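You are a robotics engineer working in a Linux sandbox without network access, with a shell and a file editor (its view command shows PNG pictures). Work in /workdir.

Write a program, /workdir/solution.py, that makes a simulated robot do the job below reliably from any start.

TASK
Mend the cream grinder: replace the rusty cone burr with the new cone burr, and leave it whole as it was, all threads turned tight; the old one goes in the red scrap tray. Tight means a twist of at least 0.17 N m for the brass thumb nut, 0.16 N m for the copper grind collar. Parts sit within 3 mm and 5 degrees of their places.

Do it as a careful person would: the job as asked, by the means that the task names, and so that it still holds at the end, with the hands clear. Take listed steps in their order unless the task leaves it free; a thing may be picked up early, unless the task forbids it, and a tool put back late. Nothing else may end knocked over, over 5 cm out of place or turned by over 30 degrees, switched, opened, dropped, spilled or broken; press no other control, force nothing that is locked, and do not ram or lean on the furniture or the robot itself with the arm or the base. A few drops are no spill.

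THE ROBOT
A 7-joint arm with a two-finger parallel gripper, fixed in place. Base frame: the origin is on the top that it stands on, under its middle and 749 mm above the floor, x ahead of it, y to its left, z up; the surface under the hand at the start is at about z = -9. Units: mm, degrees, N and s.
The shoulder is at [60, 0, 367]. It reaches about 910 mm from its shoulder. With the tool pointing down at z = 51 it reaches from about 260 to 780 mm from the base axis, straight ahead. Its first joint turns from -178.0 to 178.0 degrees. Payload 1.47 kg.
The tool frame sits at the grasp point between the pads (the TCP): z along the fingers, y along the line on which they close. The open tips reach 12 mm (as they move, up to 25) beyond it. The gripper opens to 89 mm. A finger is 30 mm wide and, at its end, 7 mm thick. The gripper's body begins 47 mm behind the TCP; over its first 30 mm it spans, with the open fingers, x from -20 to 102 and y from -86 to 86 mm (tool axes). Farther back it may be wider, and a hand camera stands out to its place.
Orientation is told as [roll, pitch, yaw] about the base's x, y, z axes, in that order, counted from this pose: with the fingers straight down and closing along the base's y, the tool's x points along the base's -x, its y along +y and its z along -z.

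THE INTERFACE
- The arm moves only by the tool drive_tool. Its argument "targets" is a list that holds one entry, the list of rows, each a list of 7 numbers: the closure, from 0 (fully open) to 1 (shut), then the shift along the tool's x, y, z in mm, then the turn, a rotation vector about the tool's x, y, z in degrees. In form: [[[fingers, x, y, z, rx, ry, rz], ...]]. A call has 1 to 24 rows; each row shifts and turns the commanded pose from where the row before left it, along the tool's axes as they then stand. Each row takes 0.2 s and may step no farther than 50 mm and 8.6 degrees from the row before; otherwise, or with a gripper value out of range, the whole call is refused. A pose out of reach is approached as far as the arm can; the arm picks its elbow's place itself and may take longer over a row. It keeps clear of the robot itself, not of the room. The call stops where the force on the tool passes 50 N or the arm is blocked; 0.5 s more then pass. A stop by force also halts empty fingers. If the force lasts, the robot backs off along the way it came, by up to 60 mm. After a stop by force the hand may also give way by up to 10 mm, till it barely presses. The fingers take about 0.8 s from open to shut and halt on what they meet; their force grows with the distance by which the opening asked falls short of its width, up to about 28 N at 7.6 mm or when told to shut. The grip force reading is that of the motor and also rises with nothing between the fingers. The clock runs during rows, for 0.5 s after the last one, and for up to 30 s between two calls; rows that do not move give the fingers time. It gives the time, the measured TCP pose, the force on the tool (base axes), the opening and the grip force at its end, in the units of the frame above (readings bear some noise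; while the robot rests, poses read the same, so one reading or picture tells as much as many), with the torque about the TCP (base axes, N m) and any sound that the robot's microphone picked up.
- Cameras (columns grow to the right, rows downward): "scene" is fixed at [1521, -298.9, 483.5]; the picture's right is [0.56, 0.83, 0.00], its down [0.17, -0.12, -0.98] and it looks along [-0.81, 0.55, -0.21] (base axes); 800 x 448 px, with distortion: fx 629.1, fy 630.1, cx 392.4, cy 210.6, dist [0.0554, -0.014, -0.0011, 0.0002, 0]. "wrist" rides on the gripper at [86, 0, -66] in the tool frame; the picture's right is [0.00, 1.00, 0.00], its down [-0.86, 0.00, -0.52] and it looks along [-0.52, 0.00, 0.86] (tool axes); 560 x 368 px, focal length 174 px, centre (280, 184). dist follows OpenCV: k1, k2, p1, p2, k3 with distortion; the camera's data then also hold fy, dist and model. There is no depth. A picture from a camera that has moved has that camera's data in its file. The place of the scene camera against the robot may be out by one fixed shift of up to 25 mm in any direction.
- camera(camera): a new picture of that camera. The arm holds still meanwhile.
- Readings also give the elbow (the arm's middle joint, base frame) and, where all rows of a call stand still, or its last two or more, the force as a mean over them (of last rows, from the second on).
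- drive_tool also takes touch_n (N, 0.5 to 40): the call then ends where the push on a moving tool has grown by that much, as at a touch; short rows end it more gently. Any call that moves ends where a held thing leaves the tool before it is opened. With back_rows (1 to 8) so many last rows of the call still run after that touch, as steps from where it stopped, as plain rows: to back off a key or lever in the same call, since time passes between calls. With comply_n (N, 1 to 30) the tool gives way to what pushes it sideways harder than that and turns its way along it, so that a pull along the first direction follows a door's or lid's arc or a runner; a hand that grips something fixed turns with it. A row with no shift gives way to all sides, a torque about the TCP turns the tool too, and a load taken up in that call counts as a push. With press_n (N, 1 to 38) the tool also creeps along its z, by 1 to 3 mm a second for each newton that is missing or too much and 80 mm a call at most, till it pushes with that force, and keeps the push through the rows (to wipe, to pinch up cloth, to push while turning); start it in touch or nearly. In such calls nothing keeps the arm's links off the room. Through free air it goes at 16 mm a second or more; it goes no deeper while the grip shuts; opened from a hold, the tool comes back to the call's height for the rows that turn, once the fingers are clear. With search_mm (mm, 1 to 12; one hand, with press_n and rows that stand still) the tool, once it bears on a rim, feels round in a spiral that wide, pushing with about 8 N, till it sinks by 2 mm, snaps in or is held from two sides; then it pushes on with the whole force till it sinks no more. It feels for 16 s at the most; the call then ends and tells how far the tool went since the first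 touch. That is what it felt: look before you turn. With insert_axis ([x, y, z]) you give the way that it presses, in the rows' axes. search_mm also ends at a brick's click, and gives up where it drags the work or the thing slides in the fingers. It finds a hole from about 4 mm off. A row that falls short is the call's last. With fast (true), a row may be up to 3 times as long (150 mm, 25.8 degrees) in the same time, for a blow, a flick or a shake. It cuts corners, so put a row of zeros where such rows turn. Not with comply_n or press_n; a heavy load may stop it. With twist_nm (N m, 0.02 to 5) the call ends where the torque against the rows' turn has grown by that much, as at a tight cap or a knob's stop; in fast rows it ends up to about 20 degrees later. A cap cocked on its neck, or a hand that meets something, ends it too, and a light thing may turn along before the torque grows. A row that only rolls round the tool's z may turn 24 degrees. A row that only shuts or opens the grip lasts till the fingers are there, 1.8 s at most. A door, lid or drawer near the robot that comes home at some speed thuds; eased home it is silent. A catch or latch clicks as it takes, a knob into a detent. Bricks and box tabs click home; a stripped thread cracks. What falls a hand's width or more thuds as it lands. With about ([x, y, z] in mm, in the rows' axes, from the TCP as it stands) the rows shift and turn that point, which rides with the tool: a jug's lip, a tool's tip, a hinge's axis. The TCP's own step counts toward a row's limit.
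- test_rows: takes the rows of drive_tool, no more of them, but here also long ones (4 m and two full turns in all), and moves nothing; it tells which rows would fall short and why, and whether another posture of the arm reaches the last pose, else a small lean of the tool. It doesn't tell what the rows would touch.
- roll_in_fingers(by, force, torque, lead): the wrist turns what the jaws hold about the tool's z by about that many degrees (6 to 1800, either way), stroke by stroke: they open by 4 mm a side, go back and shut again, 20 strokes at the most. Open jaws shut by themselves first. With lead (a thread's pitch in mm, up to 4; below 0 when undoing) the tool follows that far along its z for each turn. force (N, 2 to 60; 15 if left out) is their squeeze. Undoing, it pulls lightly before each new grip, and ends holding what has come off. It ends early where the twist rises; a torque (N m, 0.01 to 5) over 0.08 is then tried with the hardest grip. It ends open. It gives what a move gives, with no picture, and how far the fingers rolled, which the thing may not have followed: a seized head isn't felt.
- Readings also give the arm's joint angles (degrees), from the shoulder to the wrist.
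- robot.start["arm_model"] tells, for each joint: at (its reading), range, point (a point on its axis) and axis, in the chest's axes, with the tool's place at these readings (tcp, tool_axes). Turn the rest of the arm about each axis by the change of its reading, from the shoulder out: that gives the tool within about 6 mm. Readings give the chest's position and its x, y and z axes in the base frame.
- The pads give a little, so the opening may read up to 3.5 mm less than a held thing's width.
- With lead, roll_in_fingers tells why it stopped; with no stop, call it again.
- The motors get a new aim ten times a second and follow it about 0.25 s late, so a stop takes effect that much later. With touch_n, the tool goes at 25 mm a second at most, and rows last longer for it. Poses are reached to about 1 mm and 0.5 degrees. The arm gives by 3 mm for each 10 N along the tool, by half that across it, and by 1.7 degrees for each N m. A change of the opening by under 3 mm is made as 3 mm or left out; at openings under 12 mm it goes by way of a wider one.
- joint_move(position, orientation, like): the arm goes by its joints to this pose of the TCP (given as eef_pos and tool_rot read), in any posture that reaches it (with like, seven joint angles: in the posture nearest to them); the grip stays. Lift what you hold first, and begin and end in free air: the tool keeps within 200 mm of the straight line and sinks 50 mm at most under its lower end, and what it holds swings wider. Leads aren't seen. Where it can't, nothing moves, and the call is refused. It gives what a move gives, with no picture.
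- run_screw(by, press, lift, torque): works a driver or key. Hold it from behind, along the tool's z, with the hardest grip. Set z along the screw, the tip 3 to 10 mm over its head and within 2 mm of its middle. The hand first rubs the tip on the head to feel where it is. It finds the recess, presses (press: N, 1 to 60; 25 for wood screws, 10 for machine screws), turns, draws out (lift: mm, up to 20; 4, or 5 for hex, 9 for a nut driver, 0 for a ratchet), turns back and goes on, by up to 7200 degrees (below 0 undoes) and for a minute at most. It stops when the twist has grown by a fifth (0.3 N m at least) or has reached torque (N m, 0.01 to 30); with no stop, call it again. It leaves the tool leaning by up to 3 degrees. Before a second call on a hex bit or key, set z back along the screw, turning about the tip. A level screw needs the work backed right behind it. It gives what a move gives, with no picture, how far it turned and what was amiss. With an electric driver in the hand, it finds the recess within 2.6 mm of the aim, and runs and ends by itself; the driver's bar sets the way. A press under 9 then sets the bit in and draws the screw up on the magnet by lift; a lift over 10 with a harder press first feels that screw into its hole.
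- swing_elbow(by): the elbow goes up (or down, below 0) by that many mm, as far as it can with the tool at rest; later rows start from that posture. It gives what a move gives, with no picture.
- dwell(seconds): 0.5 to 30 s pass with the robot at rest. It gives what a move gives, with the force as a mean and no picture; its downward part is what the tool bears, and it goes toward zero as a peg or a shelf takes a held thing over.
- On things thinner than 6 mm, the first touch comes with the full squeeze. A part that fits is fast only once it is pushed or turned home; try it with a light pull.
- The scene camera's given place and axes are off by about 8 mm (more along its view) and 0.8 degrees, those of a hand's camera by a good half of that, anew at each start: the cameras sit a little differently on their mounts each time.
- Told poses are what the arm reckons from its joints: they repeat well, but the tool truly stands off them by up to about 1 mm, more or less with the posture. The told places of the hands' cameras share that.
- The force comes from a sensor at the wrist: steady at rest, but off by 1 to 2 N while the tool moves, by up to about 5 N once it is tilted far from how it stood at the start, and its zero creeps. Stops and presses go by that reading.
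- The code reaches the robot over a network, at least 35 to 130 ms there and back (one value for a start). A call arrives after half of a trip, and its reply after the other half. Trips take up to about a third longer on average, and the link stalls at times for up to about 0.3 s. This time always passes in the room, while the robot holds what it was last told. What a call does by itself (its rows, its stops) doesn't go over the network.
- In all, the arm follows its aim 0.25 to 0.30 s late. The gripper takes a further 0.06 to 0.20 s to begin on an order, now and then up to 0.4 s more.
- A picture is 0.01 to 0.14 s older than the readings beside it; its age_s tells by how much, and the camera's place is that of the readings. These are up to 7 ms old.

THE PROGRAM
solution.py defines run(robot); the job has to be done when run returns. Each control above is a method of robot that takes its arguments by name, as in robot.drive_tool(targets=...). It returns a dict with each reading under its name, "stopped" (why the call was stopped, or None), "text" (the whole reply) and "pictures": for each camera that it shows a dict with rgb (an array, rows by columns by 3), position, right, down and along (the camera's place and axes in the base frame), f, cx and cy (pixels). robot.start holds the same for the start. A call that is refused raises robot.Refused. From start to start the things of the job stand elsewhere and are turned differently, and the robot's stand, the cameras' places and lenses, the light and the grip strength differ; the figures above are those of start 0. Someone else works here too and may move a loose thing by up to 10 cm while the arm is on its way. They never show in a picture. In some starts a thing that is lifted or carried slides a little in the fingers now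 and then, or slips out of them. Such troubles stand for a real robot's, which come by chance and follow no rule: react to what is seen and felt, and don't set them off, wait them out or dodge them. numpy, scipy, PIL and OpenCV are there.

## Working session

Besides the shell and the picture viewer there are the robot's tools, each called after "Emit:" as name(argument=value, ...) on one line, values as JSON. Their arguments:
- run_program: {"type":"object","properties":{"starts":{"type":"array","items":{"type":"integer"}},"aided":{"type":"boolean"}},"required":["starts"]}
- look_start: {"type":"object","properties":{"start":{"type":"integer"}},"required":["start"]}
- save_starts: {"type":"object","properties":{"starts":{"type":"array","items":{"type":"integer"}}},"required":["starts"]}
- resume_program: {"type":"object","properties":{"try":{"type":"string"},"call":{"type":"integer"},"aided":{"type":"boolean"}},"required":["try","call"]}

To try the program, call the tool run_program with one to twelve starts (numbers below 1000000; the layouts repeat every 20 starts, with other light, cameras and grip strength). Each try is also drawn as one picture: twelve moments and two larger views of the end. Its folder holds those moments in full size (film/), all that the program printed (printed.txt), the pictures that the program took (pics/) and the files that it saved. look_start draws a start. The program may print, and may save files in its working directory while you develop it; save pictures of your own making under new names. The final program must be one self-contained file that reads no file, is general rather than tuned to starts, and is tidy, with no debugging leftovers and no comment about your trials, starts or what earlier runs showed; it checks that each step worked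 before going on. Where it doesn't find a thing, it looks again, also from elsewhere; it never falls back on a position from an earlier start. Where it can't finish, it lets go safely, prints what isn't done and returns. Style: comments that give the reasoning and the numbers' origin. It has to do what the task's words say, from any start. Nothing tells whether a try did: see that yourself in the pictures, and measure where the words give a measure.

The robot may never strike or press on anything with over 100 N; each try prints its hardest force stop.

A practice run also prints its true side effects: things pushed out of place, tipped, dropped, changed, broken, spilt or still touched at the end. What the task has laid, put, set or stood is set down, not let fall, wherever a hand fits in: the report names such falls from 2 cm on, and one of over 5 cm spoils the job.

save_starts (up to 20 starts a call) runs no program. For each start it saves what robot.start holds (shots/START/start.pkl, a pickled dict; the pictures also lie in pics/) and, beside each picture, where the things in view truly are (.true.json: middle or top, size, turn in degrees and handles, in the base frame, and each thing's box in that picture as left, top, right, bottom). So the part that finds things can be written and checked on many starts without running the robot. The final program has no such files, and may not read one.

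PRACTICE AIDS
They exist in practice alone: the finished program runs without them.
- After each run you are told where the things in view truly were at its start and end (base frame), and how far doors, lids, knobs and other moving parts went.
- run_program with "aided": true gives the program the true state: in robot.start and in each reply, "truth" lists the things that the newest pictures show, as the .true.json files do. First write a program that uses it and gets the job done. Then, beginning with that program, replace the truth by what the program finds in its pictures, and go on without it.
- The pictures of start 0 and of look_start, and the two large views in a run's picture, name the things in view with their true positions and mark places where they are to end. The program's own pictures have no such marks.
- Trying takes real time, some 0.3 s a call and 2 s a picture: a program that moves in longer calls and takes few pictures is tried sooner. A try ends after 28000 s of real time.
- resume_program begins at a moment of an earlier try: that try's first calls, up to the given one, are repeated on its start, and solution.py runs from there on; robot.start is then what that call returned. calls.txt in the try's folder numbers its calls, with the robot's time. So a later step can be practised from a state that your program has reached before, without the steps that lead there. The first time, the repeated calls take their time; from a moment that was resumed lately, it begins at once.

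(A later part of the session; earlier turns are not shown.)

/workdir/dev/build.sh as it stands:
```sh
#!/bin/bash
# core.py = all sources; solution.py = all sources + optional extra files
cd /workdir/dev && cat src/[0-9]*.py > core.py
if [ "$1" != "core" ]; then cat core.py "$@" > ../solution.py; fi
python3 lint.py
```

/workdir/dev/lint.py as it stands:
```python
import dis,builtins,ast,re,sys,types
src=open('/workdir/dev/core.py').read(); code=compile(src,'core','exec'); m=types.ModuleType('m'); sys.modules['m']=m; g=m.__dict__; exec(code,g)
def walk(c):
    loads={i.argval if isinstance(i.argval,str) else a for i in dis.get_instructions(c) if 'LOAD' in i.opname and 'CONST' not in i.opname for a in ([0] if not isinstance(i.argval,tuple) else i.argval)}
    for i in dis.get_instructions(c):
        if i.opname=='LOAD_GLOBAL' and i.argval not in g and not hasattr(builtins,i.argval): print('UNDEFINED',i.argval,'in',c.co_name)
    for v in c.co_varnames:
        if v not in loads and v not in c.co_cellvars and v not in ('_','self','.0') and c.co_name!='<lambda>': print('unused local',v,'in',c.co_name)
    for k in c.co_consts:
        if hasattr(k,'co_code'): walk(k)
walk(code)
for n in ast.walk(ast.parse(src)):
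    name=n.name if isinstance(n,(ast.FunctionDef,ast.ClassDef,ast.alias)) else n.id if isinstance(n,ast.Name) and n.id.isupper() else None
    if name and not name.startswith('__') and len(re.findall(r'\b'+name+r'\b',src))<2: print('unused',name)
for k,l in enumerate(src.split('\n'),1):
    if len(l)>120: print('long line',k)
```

Emit:
run_program(starts=[50,2,3,5,8], aided=true)

```text
start 50: the program ran to its end; ended at 204 s after 106 calls; force stops 0; side effects: none; picture: runs/075_start50/film.png
truly, at the start (base frame, mm): cream grinder middle [465.0, 227.0, 86.0], turned -38.0 degrees; new cone burr middle [741.0, 162.0, 8.0], turned 13.0 degrees; dosing hopper middle [477.0, 242.0, 186.0], turned -38.0 degrees; bellows middle [477.0, 242.0, 222.0], turned -38.0 degrees; bellows lid middle [477.0, 242.0, 250.0], turned -38.0 degrees; copper grind collar middle [477.0, 242.0, 155.0], turned -38.0 degrees; red scrap tray top [278.0, 260.0, -1.0], turned -23.0 degrees
truly, at the end (base frame, mm): cream grinder middle [465.0, 227.0, 86.0], turned -38.0 degrees; new cone burr middle [600.0, 16.0, 10.0], turned 175.0 degrees; dosing hopper middle [477.0, 242.0, 186.0], turned -38.0 degrees; bellows middle [477.0, 242.0, 222.0], turned -38.0 degrees; bellows lid middle [477.0, 242.0, 250.0], turned -38.0 degrees; copper grind collar middle [477.0, 242.0, 155.0], turned -38.0 degrees; red scrap tray top [278.0, 260.0, -1.0], turned -23.0 degrees; red scrap tray middle [278.0, 260.0, 8.0], turned -23.0 degrees
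The grinder is mended.

start 2: the program ran to its end; ended at 296 s after 160 calls; force stops 0; side effects: none; picture: runs/075_start2/film.png
truly, at the start (base frame, mm): cream grinder middle [252.0, 375.0, 87.0], turned -37.0 degrees; new cone burr middle [372.0, 189.0, 23.0], turned 11.0 degrees; dosing hopper middle [264.0, 390.0, 187.0], turned -37.0 degrees; bellows middle [264.0, 390.0, 222.0], turned -37.0 degrees; bellows lid middle [264.0, 390.0, 251.0], turned -37.0 degrees; copper grind collar middle [264.0, 390.0, 156.0], turned -37.0 degrees; red scrap tray top [189.0, 692.0, 0.0], turned -55.0 degrees; spare part card middle [363.0, 220.0, 8.0], turned -74.0 degrees
truly, at the end (base frame, mm): cream grinder middle [252.0, 375.0, 87.0], turned -37.0 degrees; new cone burr middle [372.0, 189.0, 23.0], turned 11.0 degrees; dosing hopper middle [264.0, 391.0, 187.0], turned -38.0 degrees; bellows middle [265.0, 391.0, 222.0], turned -38.0 degrees; bellows lid middle [265.0, 390.0, 251.0], turned -38.0 degrees; copper grind collar middle [264.0, 390.0, 156.0], turned -37.0 degrees; red scrap tray top [189.0, 692.0, 0.0], turned -55.0 degrees; spare part card middle [363.0, 220.0, 8.0], turned -74.0 degrees
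SLIP 19 15 42
Trying again: the hopper with its bellows and lid slipped in the fingers.
SLIP 11 6 25
Trying again: the hopper with its bellows and lid slipped in the fingers.
The grinder is mended.

start 3: the program ran to its end; ended at 337 s after 168 calls; force stops 0; side effects: none; picture: runs/075_start3/film.png
truly, at the start (base frame, mm): cream grinder middle [392.0, 446.0, 84.0], turned 22.0 degrees; new cone burr middle [562.0, 369.0, 20.0], turned 63.0 degrees; dosing hopper middle [385.0, 464.0, 184.0], turned 22.0 degrees; bellows middle [385.0, 464.0, 220.0], turned 22.0 degrees; bellows lid middle [385.0, 464.0, 248.0], turned 22.0 degrees; copper grind collar middle [385.0, 464.0, 154.0], turned 22.0 degrees; red scrap tray top [158.0, 438.0, -3.0], turned 13.0 degrees
truly, at the end (base frame, mm): cream grinder middle [392.0, 446.0, 84.0], turned 22.0 degrees; new cone burr middle [562.0, 369.0, 20.0], turned 63.0 degrees; dosing hopper middle [386.0, 464.0, 184.0], turned 21.0 degrees; bellows middle [386.0, 464.0, 220.0], turned 21.0 degrees; bellows lid middle [387.0, 464.0, 248.0], turned 22.0 degrees; copper grind collar middle [385.0, 464.0, 154.0], turned 22.0 degrees; red scrap tray top [158.0, 438.0, -3.0], turned 13.0 degrees; red t-shirt middle [344.0, 668.0, 15.0], its own corners (two of the hem, then the upper outer ends) [[369.0, 618.0, -4.0], [338.0, 672.0, -5.0], [404.0, 703.0, -6.0], [230.0, 620.0, -5.0]], the middle of its top edge [307.0, 712.0, -5.0], 22% lying open
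SLIP 13 22 42
Trying again: the hopper with its bellows and lid slipped in the fingers.
SLIP 3 15 25
Trying again: the hopper with its bellows and lid slipped in the fingers.
The grinder is mended.

start 5: the program ran to its end; ended at 356 s after 181 calls; force stops 0; side effects: none; picture: runs/075_start5/film.png
truly, at the start (base frame, mm): cream grinder middle [382.0, 213.0, 85.0], turned -103.0 degrees; new cone burr middle [249.0, 64.0, 21.0], turned 178.0 degrees; dosing hopper middle [400.0, 209.0, 185.0], turned -103.0 degrees; bellows middle [400.0, 209.0, 220.0], turned -103.0 degrees; bellows lid middle [400.0, 209.0, 249.0], turned -103.0 degrees; copper grind collar middle [400.0, 209.0, 154.0], turned -103.0 degrees; red scrap tray top [650.0, 99.0, -2.0], turned 154.0 degrees; grinder leaflet middle [184.0, -215.0, 127.0], turned -174.0 degrees
truly, at the end (base frame, mm): cream grinder middle [382.0, 213.0, 85.0], turned -103.0 degrees; new cone burr middle [535.0, -12.0, 9.0], turned 168.0 degrees; dosing hopper middle [401.0, 209.0, 185.0], turned -102.0 degrees; bellows middle [401.0, 209.0, 220.0], turned -102.0 degrees; bellows lid middle [400.0, 208.0, 249.0], turned -101.0 degrees; copper grind collar middle [400.0, 209.0, 154.0], turned -103.0 degrees; red scrap tray top [650.0, 99.0, -2.0], turned 154.0 degrees
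truly, parts that move: brown cake box lid turns from 90 (shut) to 0 (open) degrees: 0 at the start, 0 to 0 on the way, 0 at the end; brown cake box back wall turns from 90 (shut) to 0 (open) degrees: -0 at the start, -0 to -0 on the way, -0 at the end
SLIP 4 36 42
Trying again: the hopper with its bellows and lid slipped in the fingers.
SLIP 8 13 25
Trying again: the hopper with its bellows and lid slipped in the fingers.
The grinder is mended.

start 8: the program ran to its end; ended at 422 s after 207 calls; force stops 0; side effects: none; picture: runs/075_start8/film.png
truly, at the start (base frame, mm): cream grinder middle [584.0, -44.0, 90.0], turned -45.0 degrees; new cone burr middle [806.0, -161.0, 19.0], turned -106.0 degrees; dosing hopper middle [597.0, -31.0, 190.0], turned -45.0 degrees; bellows middle [597.0, -31.0, 225.0], turned -45.0 degrees; bellows lid middle [597.0, -31.0, 254.0], turned -45.0 degrees; copper grind collar middle [597.0, -31.0, 159.0], turned -45.0 degrees; red scrap tray top [433.0, 145.0, 3.0], turned -35.0 degrees
truly, at the end (base frame, mm): cream grinder middle [584.0, -44.0, 90.0], turned -45.0 degrees; new cone burr middle [647.0, -197.0, 14.0], turned -20.0 degrees; dosing hopper middle [597.0, -31.0, 190.0], turned -47.0 degrees; bellows middle [597.0, -31.0, 225.0], turned -47.0 degrees; bellows lid middle [597.0, -31.0, 254.0], turned -48.0 degrees; copper grind collar middle [597.0, -31.0, 159.0], turned -45.0 degrees; red scrap tray top [433.0, 145.0, 3.0], turned -35.0 degrees; spare part card middle [769.0, -103.0, 11.0], turned -42.0 degrees
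Trying again: there is no clear way to set the new cone burr down.
SLIP 9 24 42
Trying again: the hopper with its bellows and lid slipped in the fingers.
SLIP 11 13 25
Trying again: the hopper with its bellows and lid slipped in the fingers.
The grinder is mended.
```

```bash
cd /workdir/dev; ./build.sh; wc -l ../solution.py; grep -n -i 'trial\|start [0-9]\|earlier run\|truth\|debug\|open(' ../solution.py | head -20; head -60 ../solution.py
```

```text
unused numpy
2181 ../solution.py
730:            def errors(trial):
731:                shift, turn = motion(trial)
732:                return np.concatenate([trial] + [edge_errors(view, points @ turn.T + shift, *rest, reach)
771:        def errors(trial):
772:            parts = [3 * (trial - guess) / spread]
774:                view.remount(trial[:6])
775:                parts.append(edge_errors(view, points - each.foot + trial[6:], *rest, 6))
"""Replace the cone burr of the cream grinder.

The grinder is a stack of round parts on one upright axis. They come off from
the top, are stood on bare table, and go back in the leaflet's order. Every
part is measured with the hand camera before it is gripped and again in the
fingers, so a part that has been moved or has slipped is dealt with as it is.

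Units are mm, degrees, N and N m. Sizes of parts and of the hand were measured
in pictures and by touch; all places and heights are found anew at run time.
"""
import copy
import re
from contextlib import suppress
from dataclasses import dataclass
from functools import cache, cached_property
from itertools import islice, product

import cv2
import numpy as np
from scipy import ndimage
from scipy.optimize import least_squares
from scipy.spatial.transform import Rotation

EX, EY, UP = np.eye(3)


class Trouble(Exception):
    """A step did not work out; the message says which."""


class OutOfReach(Trouble):
    """There is no clear way for the arm to do something."""


def unit(v):
    v = np.asarray(v, float)
    return v / np.maximum(np.linalg.norm(v, axis=-1, keepdims=True), 1e-9)


def rot(vector):
    """Matrix of a rotation vector given in degrees."""
    return cv2.Rodrigues(np.radians(np.asarray(vector, float)))[0]


def rotvec(matrix):
    return Rotation.from_matrix(matrix).as_rotvec(degrees=True)


def wrap(angle, period=360.0):
    return (angle + period / 2) % period - period / 2


def compass(angle):
    """Level unit vector(s) at this angle from the base's x axis."""
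    a = np.radians(angle)
    return np.stack([np.cos(a), np.sin(a), np.zeros_like(a)], -1)


def bearing(v):
    return float(np.degrees(np.arctan2(v[1], v[0])))
```

Emit:
run_program(starts=[124,125,126,127,128,129,130,131,132,133,134,135], aided=false)

```text
start 124: the program ran to its end; ended at 755 s after 375 calls; force stops 0; side effects: none; picture: runs/076_start124/film.png
truly, at the start (base frame, mm): cream grinder middle [483.0, 195.0, 88.0], turned -38.0 degrees; new cone burr middle [710.0, 272.0, 24.0], turned -136.0 degrees; dosing hopper middle [495.0, 210.0, 187.0], turned -38.0 degrees; bellows middle [495.0, 210.0, 223.0], turned -38.0 degrees; bellows lid middle [495.0, 210.0, 251.0], turned -38.0 degrees; copper grind collar middle [495.0, 210.0, 157.0], turned -38.0 degrees; red scrap tray top [271.0, 275.0, 1.0], turned -10.0 degrees
truly, at the end (base frame, mm): cream grinder middle [483.0, 195.0, 88.0], turned -38.0 degrees; dosing hopper middle [495.0, 210.0, 187.0], turned -38.0 degrees; bellows middle [495.0, 210.0, 223.0], turned -38.0 degrees; bellows lid middle [495.0, 210.0, 251.0], turned -38.0 degrees; copper grind collar middle [495.0, 210.0, 157.0], turned 8.0 degrees; rusty cone burr middle [268.0, 272.0, 16.0], turned -15.0 degrees; red scrap tray top [271.0, 275.0, 1.0], turned -10.0 degrees; spare part card middle [711.0, 232.0, 9.0], turned -8.0 degrees
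The grinder is mended.

start 125: the program ran to its end; ended at 756 s after 373 calls; force stops 0; side effects: none; picture: runs/076_start125/film.png
truly, at the start (base frame, mm): cream grinder middle [438.0, 169.0, 84.0], turned -103.0 degrees; new cone burr middle [305.0, 20.0, 20.0], turned 177.0 degrees; dosing hopper middle [456.0, 165.0, 184.0], turned -103.0 degrees; bellows middle [456.0, 165.0, 219.0], turned -103.0 degrees; bellows lid middle [456.0, 165.0, 248.0], turned -103.0 degrees; copper grind collar middle [456.0, 165.0, 153.0], turned -103.0 degrees; red scrap tray top [706.0, 56.0, -3.0], turned 153.0 degrees
truly, at the end (base frame, mm): cream grinder middle [438.0, 169.0, 84.0], turned -103.0 degrees; dosing hopper middle [456.0, 166.0, 184.0], turned -102.0 degrees; bellows middle [456.0, 166.0, 219.0], turned -102.0 degrees; bellows lid middle [456.0, 166.0, 248.0], turned -102.0 degrees; copper grind collar middle [456.0, 165.0, 153.0], turned -58.0 degrees; rusty cone burr middle [708.0, 54.0, 12.0], turned -120.0 degrees; red scrap tray top [706.0, 56.0, -3.0], turned 153.0 degrees
The grinder is mended.

start 126: the program ran to its end; ended at 790 s after 385 calls; force stops 0; side effects: none; picture: runs/076_start126/film.png
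truly, at the start (base frame, mm): cream grinder middle [219.0, 420.0, 83.0], turned -144.0 degrees; new cone burr middle [231.0, 113.0, 19.0], turned 130.0 degrees; dosing hopper middle [231.0, 404.0, 183.0], turned -144.0 degrees; bellows middle [231.0, 404.0, 218.0], turned -144.0 degrees; bellows lid middle [231.0, 404.0, 247.0], turned -144.0 degrees; copper grind collar middle [231.0, 404.0, 152.0], turned -144.0 degrees; red scrap tray top [439.0, 524.0, -4.0], turned -128.0 degrees
truly, at the end (base frame, mm): cream grinder middle [219.0, 420.0, 83.0], turned -144.0 degrees; dosing hopper middle [230.0, 404.0, 183.0], turned -144.0 degrees; bellows middle [230.0, 404.0, 218.0], turned -144.0 degrees; bellows lid middle [230.0, 404.0, 247.0], turned -144.0 degrees; copper grind collar middle [230.0, 404.0, 152.0], turned -114.0 degrees; rusty cone burr middle [441.0, 523.0, 11.0], turned -156.0 degrees; red scrap tray top [439.0, 524.0, -4.0], turned -128.0 degrees
truly, parts that move: brown cake box right back ear turns from 90 (shut) to 0 (open) degrees: 0 at the start, 0 to 0 on the way, 0 at the end; brown cake box back wall turns from 90 (shut) to 0 (open) degrees: -0 at the start, -0 to -0 on the way, -0 at the end; brown cake box lid turns from 90 (shut) to 0 (open) degrees: 0 at the start, 0 to 0 on the way, 0 at the end; brown cake box right lid wing turns from 90 (shut) to 0 (open) degrees: 0 at the start, 0 to 0 on the way, 0 at the end; brown cake box lid flap turns from 90 (shut) to 0 (open) degrees: 0 at the start, 0 to 0 on the way, 0 at the end
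The grinder is mended.

start 127: the program ran to its end; ended at 866 s after 417 calls; force stops 0; side effects: none; picture: runs/076_start127/film.png
truly, at the start (base frame, mm): cream grinder middle [561.0, 200.0, 90.0], turned -42.0 degrees; new cone burr middle [802.0, 180.0, 26.0], turned -147.0 degrees; dosing hopper middle [574.0, 214.0, 190.0], turned -42.0 degrees; bellows middle [574.0, 214.0, 225.0], turned -42.0 degrees; bellows lid middle [574.0, 214.0, 254.0], turned -42.0 degrees; copper grind collar middle [574.0, 214.0, 159.0], turned -42.0 degrees; red scrap tray top [340.0, 355.0, 3.0], turned 1.0 degrees; red scrap tray middle [340.0, 355.0, 12.0], turned 1.0 degrees
truly, at the end (base frame, mm): cream grinder middle [561.0, 200.0, 90.0], turned -42.0 degrees; dosing hopper middle [574.0, 214.0, 190.0], turned -42.0 degrees; bellows middle [574.0, 214.0, 225.0], turned -42.0 degrees; bellows lid middle [574.0, 214.0, 254.0], turned -42.0 degrees; copper grind collar middle [574.0, 214.0, 159.0], turned 5.0 degrees; rusty cone burr middle [340.0, 357.0, 18.0], turned -15.0 degrees; red scrap tray top [340.0, 355.0, 3.0], turned 1.0 degrees; spare part card middle [767.0, 219.0, 11.0], turned -12.0 degrees
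Trying again: the ring burr slipped out of the fingers.
Trying again: the brass thumb nut slipped out of the fingers.
The grinder is mended.

start 128: the program ran to its end; ended at 761 s after 387 calls; force stops 0; side effects: none; picture: runs/076_start128/film.png
truly, at the start (base frame, mm): cream grinder middle [584.0, -44.0, 82.0], turned -45.0 degrees; new cone burr middle [806.0, -161.0, 11.0], turned -106.0 degrees; dosing hopper middle [597.0, -31.0, 182.0], turned -45.0 degrees; bellows middle [597.0, -31.0, 217.0], turned -45.0 degrees; bellows lid middle [597.0, -31.0, 246.0], turned -45.0 degrees; copper grind collar middle [597.0, -31.0, 151.0], turned -45.0 degrees; red scrap tray top [433.0, 145.0, -5.0], turned -35.0 degrees
truly, at the end (base frame, mm): cream grinder middle [584.0, -44.0, 82.0], turned -45.0 degrees; dosing hopper middle [597.0, -30.0, 182.0], turned -46.0 degrees; bellows middle [597.0, -30.0, 217.0], turned -46.0 degrees; bellows lid middle [597.0, -30.0, 246.0], turned -46.0 degrees; copper grind collar middle [597.0, -31.0, 151.0], turned 27.0 degrees; rusty cone burr middle [433.0, 148.0, 10.0], turned -20.0 degrees; red scrap tray top [433.0, 145.0, -5.0], turned -35.0 degrees; spare part card middle [769.0, -104.0, 3.0], turned -43.0 degrees
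The grinder is mended.

start 129: the program ran to its end; ended at 833 s after 412 calls; force stops 0; side effects: none; picture: runs/076_start129/film.png
truly, at the start (base frame, mm): cream grinder middle [512.0, 208.0, 87.0], turned -25.0 degrees; new cone burr middle [736.0, 237.0, 23.0], turned 73.0 degrees; dosing hopper middle [521.0, 225.0, 187.0], turned -25.0 degrees; bellows middle [521.0, 225.0, 222.0], turned -25.0 degrees; bellows lid middle [521.0, 225.0, 251.0], turned -25.0 degrees; copper grind collar middle [521.0, 225.0, 156.0], turned -25.0 degrees; red scrap tray top [328.0, 311.0, 0.0], turned -2.0 degrees
truly, at the end (base frame, mm): cream grinder middle [512.0, 208.0, 87.0], turned -25.0 degrees; dosing hopper middle [520.0, 226.0, 187.0], turned -22.0 degrees; bellows middle [520.0, 226.0, 222.0], turned -22.0 degrees; bellows lid middle [520.0, 226.0, 251.0], turned -23.0 degrees; copper grind collar middle [520.0, 225.0, 156.0], turned 22.0 degrees; rusty cone burr middle [326.0, 310.0, 15.0], turned -2.0 degrees; red scrap tray top [328.0, 311.0, 0.0], turned -2.0 degrees; red scrap tray middle [328.0, 311.0, 9.0], turned -2.0 degrees
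The grinder is mended.

start 130: the program ran to its end; ended at 830 s after 400 calls; force stops 0; side effects: none; picture: runs/076_start130/film.png
truly, at the start (base frame, mm): cream grinder middle [465.0, 227.0, 86.0], turned -38.0 degrees; new cone burr middle [741.0, 162.0, 7.0], turned 13.0 degrees; dosing hopper middle [477.0, 242.0, 186.0], turned -38.0 degrees; bellows middle [477.0, 242.0, 221.0], turned -38.0 degrees; bellows lid middle [477.0, 242.0, 250.0], turned -38.0 degrees; copper grind collar middle [477.0, 242.0, 155.0], turned -38.0 degrees; red scrap tray top [278.0, 260.0, -1.0], turned -23.0 degrees; red scrap tray middle [278.0, 260.0, 7.0], turned -23.0 degrees; red t-shirt middle [505.0, 529.0, 17.0], its own corners (two of the hem, then the upper outer ends) [[522.0, 477.0, -2.0], [500.0, 534.0, -3.0], [571.0, 554.0, -4.0], [386.0, 500.0, -4.0]], the middle of its top edge [476.0, 579.0, -3.0], 22% lying open
truly, at the end (base frame, mm): cream grinder middle [465.0, 227.0, 86.0], turned -38.0 degrees; dosing hopper middle [477.0, 242.0, 186.0], turned -37.0 degrees; bellows middle [477.0, 242.0, 221.0], turned -37.0 degrees; bellows lid middle [477.0, 242.0, 250.0], turned -37.0 degrees; copper grind collar middle [477.0, 242.0, 155.0], turned 6.0 degrees; rusty cone burr middle [278.0, 261.0, 14.0], turned -18.0 degrees; red scrap tray top [278.0, 260.0, -1.0], turned -23.0 degrees; red scrap tray middle [278.0, 260.0, 7.0], turned -23.0 degrees
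The grinder is mended.

start 131: the program ran to its end; ended at 828 s after 417 calls; force stops 0; side effects: none; picture: runs/076_start131/film.png
truly, at the start (base frame, mm): cream grinder middle [379.0, 299.0, 91.0], turned -3.0 degrees; new cone burr middle [693.0, 353.0, 12.0], turned -13.0 degrees; dosing hopper middle [380.0, 318.0, 191.0], turned -3.0 degrees; bellows middle [380.0, 318.0, 226.0], turned -3.0 degrees; bellows lid middle [380.0, 318.0, 255.0], turned -3.0 degrees; copper grind collar middle [380.0, 318.0, 160.0], turned -3.0 degrees; red scrap tray top [153.0, 356.0, 4.0], turned -35.0 degrees
truly, at the end (base frame, mm): cream grinder middle [379.0, 299.0, 91.0], turned -3.0 degrees; dosing hopper middle [379.0, 317.0, 191.0], turned -2.0 degrees; bellows middle [380.0, 317.0, 226.0], turned -2.0 degrees; bellows lid middle [380.0, 317.0, 255.0], turned -2.0 degrees; copper grind collar middle [380.0, 318.0, 160.0], turned 29.0 degrees; rusty cone burr middle [153.0, 358.0, 19.0], turned 28.0 degrees; red scrap tray top [153.0, 356.0, 4.0], turned -35.0 degrees
The grinder is mended.

start 132: the program ran to its end; ended at 874 s after 451 calls; force stops 0; side effects: none; picture: runs/076_start132/film.png
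truly, at the start (base frame, mm): cream grinder middle [430.0, 261.0, 83.0], turned -10.0 degrees; new cone burr middle [611.0, 287.0, 5.0], turned -76.0 degrees; dosing hopper middle [433.0, 279.0, 183.0], turned -10.0 degrees; bellows middle [433.0, 279.0, 219.0], turned -10.0 degrees; bellows lid middle [433.0, 279.0, 247.0], turned -10.0 degrees; copper grind collar middle [433.0, 279.0, 153.0], turned -10.0 degrees; red scrap tray top [247.0, 402.0, -4.0], turned -1.0 degrees
truly, at the end (base frame, mm): cream grinder middle [430.0, 261.0, 83.0], turned -10.0 degrees; dosing hopper middle [433.0, 280.0, 183.0], turned -10.0 degrees; bellows middle [433.0, 280.0, 219.0], turned -10.0 degrees; bellows lid middle [433.0, 280.0, 247.0], turned -10.0 degrees; copper grind collar middle [433.0, 279.0, 153.0], turned 34.0 degrees; rusty cone burr middle [247.0, 404.0, 11.0], turned 18.0 degrees; red scrap tray top [247.0, 402.0, -4.0], turned -1.0 degrees
Trying again: the new cone burr slipped out of the fingers.
The grinder is mended.

start 133: the program ran to its end; ended at 766 s after 390 calls; force stops 0; side effects: none; picture: runs/076_start133/film.png
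truly, at the start (base frame, mm): cream grinder middle [168.0, 487.0, 90.0], turned -53.0 degrees; new cone burr middle [298.0, 311.0, 26.0], turned -125.0 degrees; dosing hopper middle [183.0, 498.0, 189.0], turned -53.0 degrees; bellows middle [183.0, 498.0, 225.0], turned -53.0 degrees; bellows lid middle [183.0, 498.0, 253.0], turned -53.0 degrees; copper grind collar middle [183.0, 498.0, 159.0], turned -53.0 degrees; red scrap tray top [7.0, 681.0, 3.0], turned -40.0 degrees
truly, at the end (base frame, mm): cream grinder middle [168.0, 487.0, 90.0], turned -53.0 degrees; dosing hopper middle [183.0, 498.0, 189.0], turned -53.0 degrees; bellows middle [183.0, 498.0, 225.0], turned -53.0 degrees; bellows lid middle [183.0, 499.0, 253.0], turned -53.0 degrees; copper grind collar middle [183.0, 498.0, 159.0], turned -8.0 degrees; rusty cone burr middle [6.0, 682.0, 18.0], turned -35.0 degrees; red scrap tray top [7.0, 681.0, 3.0], turned -40.0 degrees; red t-shirt middle [381.0, 628.0, 21.0], its own corners (two of the hem, then the upper outer ends) [[351.0, 582.0, 2.0], [382.0, 635.0, 0.0], [441.0, 593.0, 0.0], [284.0, 703.0, 0.0]], the middle of its top edge [402.0, 682.0, 1.0], 22% lying open
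The grinder is mended.

start 134: the program ran to its end; ended at 905 s after 439 calls; force stops 0; side effects: none; picture: runs/076_start134/film.png
truly, at the start (base frame, mm): cream grinder middle [446.0, -235.0, 89.0], turned -148.0 degrees; new cone burr middle [159.0, -406.0, 10.0], turned -49.0 degrees; dosing hopper middle [456.0, -251.0, 189.0], turned -148.0 degrees; bellows middle [456.0, -251.0, 224.0], turned -148.0 degrees; bellows lid middle [456.0, -251.0, 253.0], turned -148.0 degrees; copper grind collar middle [456.0, -251.0, 158.0], turned -148.0 degrees; red scrap tray top [663.0, -339.0, 2.0], turned -169.0 degrees; grinder leaflet middle [118.0, -553.0, 131.0], turned -169.0 degrees
truly, at the end (base frame, mm): cream grinder middle [446.0, -235.0, 89.0], turned -148.0 degrees; dosing hopper middle [456.0, -252.0, 189.0], turned -148.0 degrees; bellows middle [456.0, -252.0, 224.0], turned -148.0 degrees; bellows lid middle [456.0, -252.0, 253.0], turned -148.0 degrees; copper grind collar middle [456.0, -251.0, 158.0], turned -102.0 degrees; rusty cone burr middle [662.0, -338.0, 17.0], turned -143.0 degrees; red scrap tray top [663.0, -339.0, 2.0], turned -169.0 degrees
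truly, parts that move: brown cake box front wall turns from 90 (shut) to 0 (open) degrees: -0 at the start, -0 to -0 on the way, -0 at the end; brown cake box wall top turns from 90 (shut) to 0 (open) degrees: -0 at the start, -0 to -0 on the way, -0 at the end; brown cake box right side turns from 90 (shut) to 0 (open) degrees: 0 at the start, 0 to 0 on the way, 0 at the end; brown cake box inner wall turns from 90 (shut) to 0 (open) degrees: 0 at the start, 0 to 0 on the way, 0 at the end; brown cake box back wall turns from 90 (shut) to 0 (open) degrees: -0 at the start, -0 to -0 on the way, -0 at the end; brown cake box right back ear turns from 90 (shut) to 0 (open) degrees: 0 at the start, 0 to 0 on the way, 0 at the end; brown cake box lid turns from 90 (shut) to 0 (open) degrees: 0 at the start, 0 to 0 on the way, 0 at the end; brown cake box lid flap turns from 90 (shut) to 0 (open) degrees: 0 at the start, 0 to 0 on the way, 0 at the end
The grinder is mended.

start 135: the program ran to its end; ended at 768 s after 384 calls; force stops 0; side effects: none; picture: runs/076_start135/film.png
truly, at the start (base frame, mm): cream grinder middle [491.0, -229.0, 83.0], turned -38.0 degrees; new cone burr middle [734.0, -258.0, 19.0], turned -71.0 degrees; dosing hopper middle [503.0, -214.0, 183.0], turned -38.0 degrees; bellows middle [503.0, -214.0, 218.0], turned -38.0 degrees; bellows lid middle [503.0, -214.0, 247.0], turned -38.0 degrees; copper grind collar middle [503.0, -214.0, 152.0], turned -38.0 degrees; red scrap tray top [362.0, 113.0, -4.0], turned -82.0 degrees; red scrap tray middle [362.0, 113.0, 5.0], turned -82.0 degrees
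truly, at the end (base frame, mm): cream grinder middle [491.0, -229.0, 83.0], turned -38.0 degrees; dosing hopper middle [503.0, -215.0, 183.0], turned -38.0 degrees; bellows middle [503.0, -215.0, 218.0], turned -38.0 degrees; bellows lid middle [503.0, -215.0, 247.0], turned -38.0 degrees; copper grind collar middle [503.0, -214.0, 152.0], turned 6.0 degrees; rusty cone burr middle [363.0, 112.0, 11.0], turned 6.0 degrees; red scrap tray top [362.0, 113.0, -4.0], turned -82.0 degrees; spare part card middle [714.0, -232.0, 4.0], turned -52.0 degrees
The grinder is mended.
```

```bash
cd /workdir; cp solution.py dev/final_076.py; cp -r dev/src dev/src_v9; ls runs/076_start128; ls runs | tr '\n' ' ' | tail -c 1500; cat runs/076_start128/printed.txt
```

```text
calls.txt
film
film.png
pics
printed.txt
solution.py
113 049_start114 049_start115 049_start116 049_start117 049_start118 049_start119 049_start120 049_start121 049_start122 049_start123 050_start113 050_start119 051_start113 052_start0 052_start1 052_start11 052_start113 052_start14 053_start113 053_start119 053_start77 053_start78 053_start79 053_start80 053_start81 053_start82 053_start84 053_start85 053_start93 053_start99 054_start79 054_start80 054_start81 054_start83 054_start88 054_start90 054_start91 054_start92 054_start94 054_start99 055_start80 056_start79 057_start79 058_start79 059_start80 059_start85 059_start86 059_start87 059_start89 059_start90 059_start93 059_start95 059_start96 059_start97 059_start98 059_start99 068_start5004 068_start5029 068_start5039 068_start5056 068_start5061 068_start5063 068_start5069 068_start5074 068_start5100 068_start5154 068_start5157 068_start95 069_start5001 069_start5002 069_start5006 069_start5007 069_start5010 069_start79 069_start91 069_start92 070_start39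 070_start5006 070_start60 070_start61 070_start70 070_start71 070_start72 070_start74 070_start79 071_start72 072_start74 073_start41 073_start50 073_start59 073_start60 073_start71 073_start72 073_start74 073_start79 074_start41 074_start50 074_start59 074_start60 074_start71 074_start72 074_start74 074_start79 075_start2 075_start3 075_start5 075_start50 075_start8 076_start124 076_start125 076_start126 076_start127 076_start128 076_start129 076_start130 076_start131 076_start132 076_start133 076_start134 076_start135 The grinder is mended.
```

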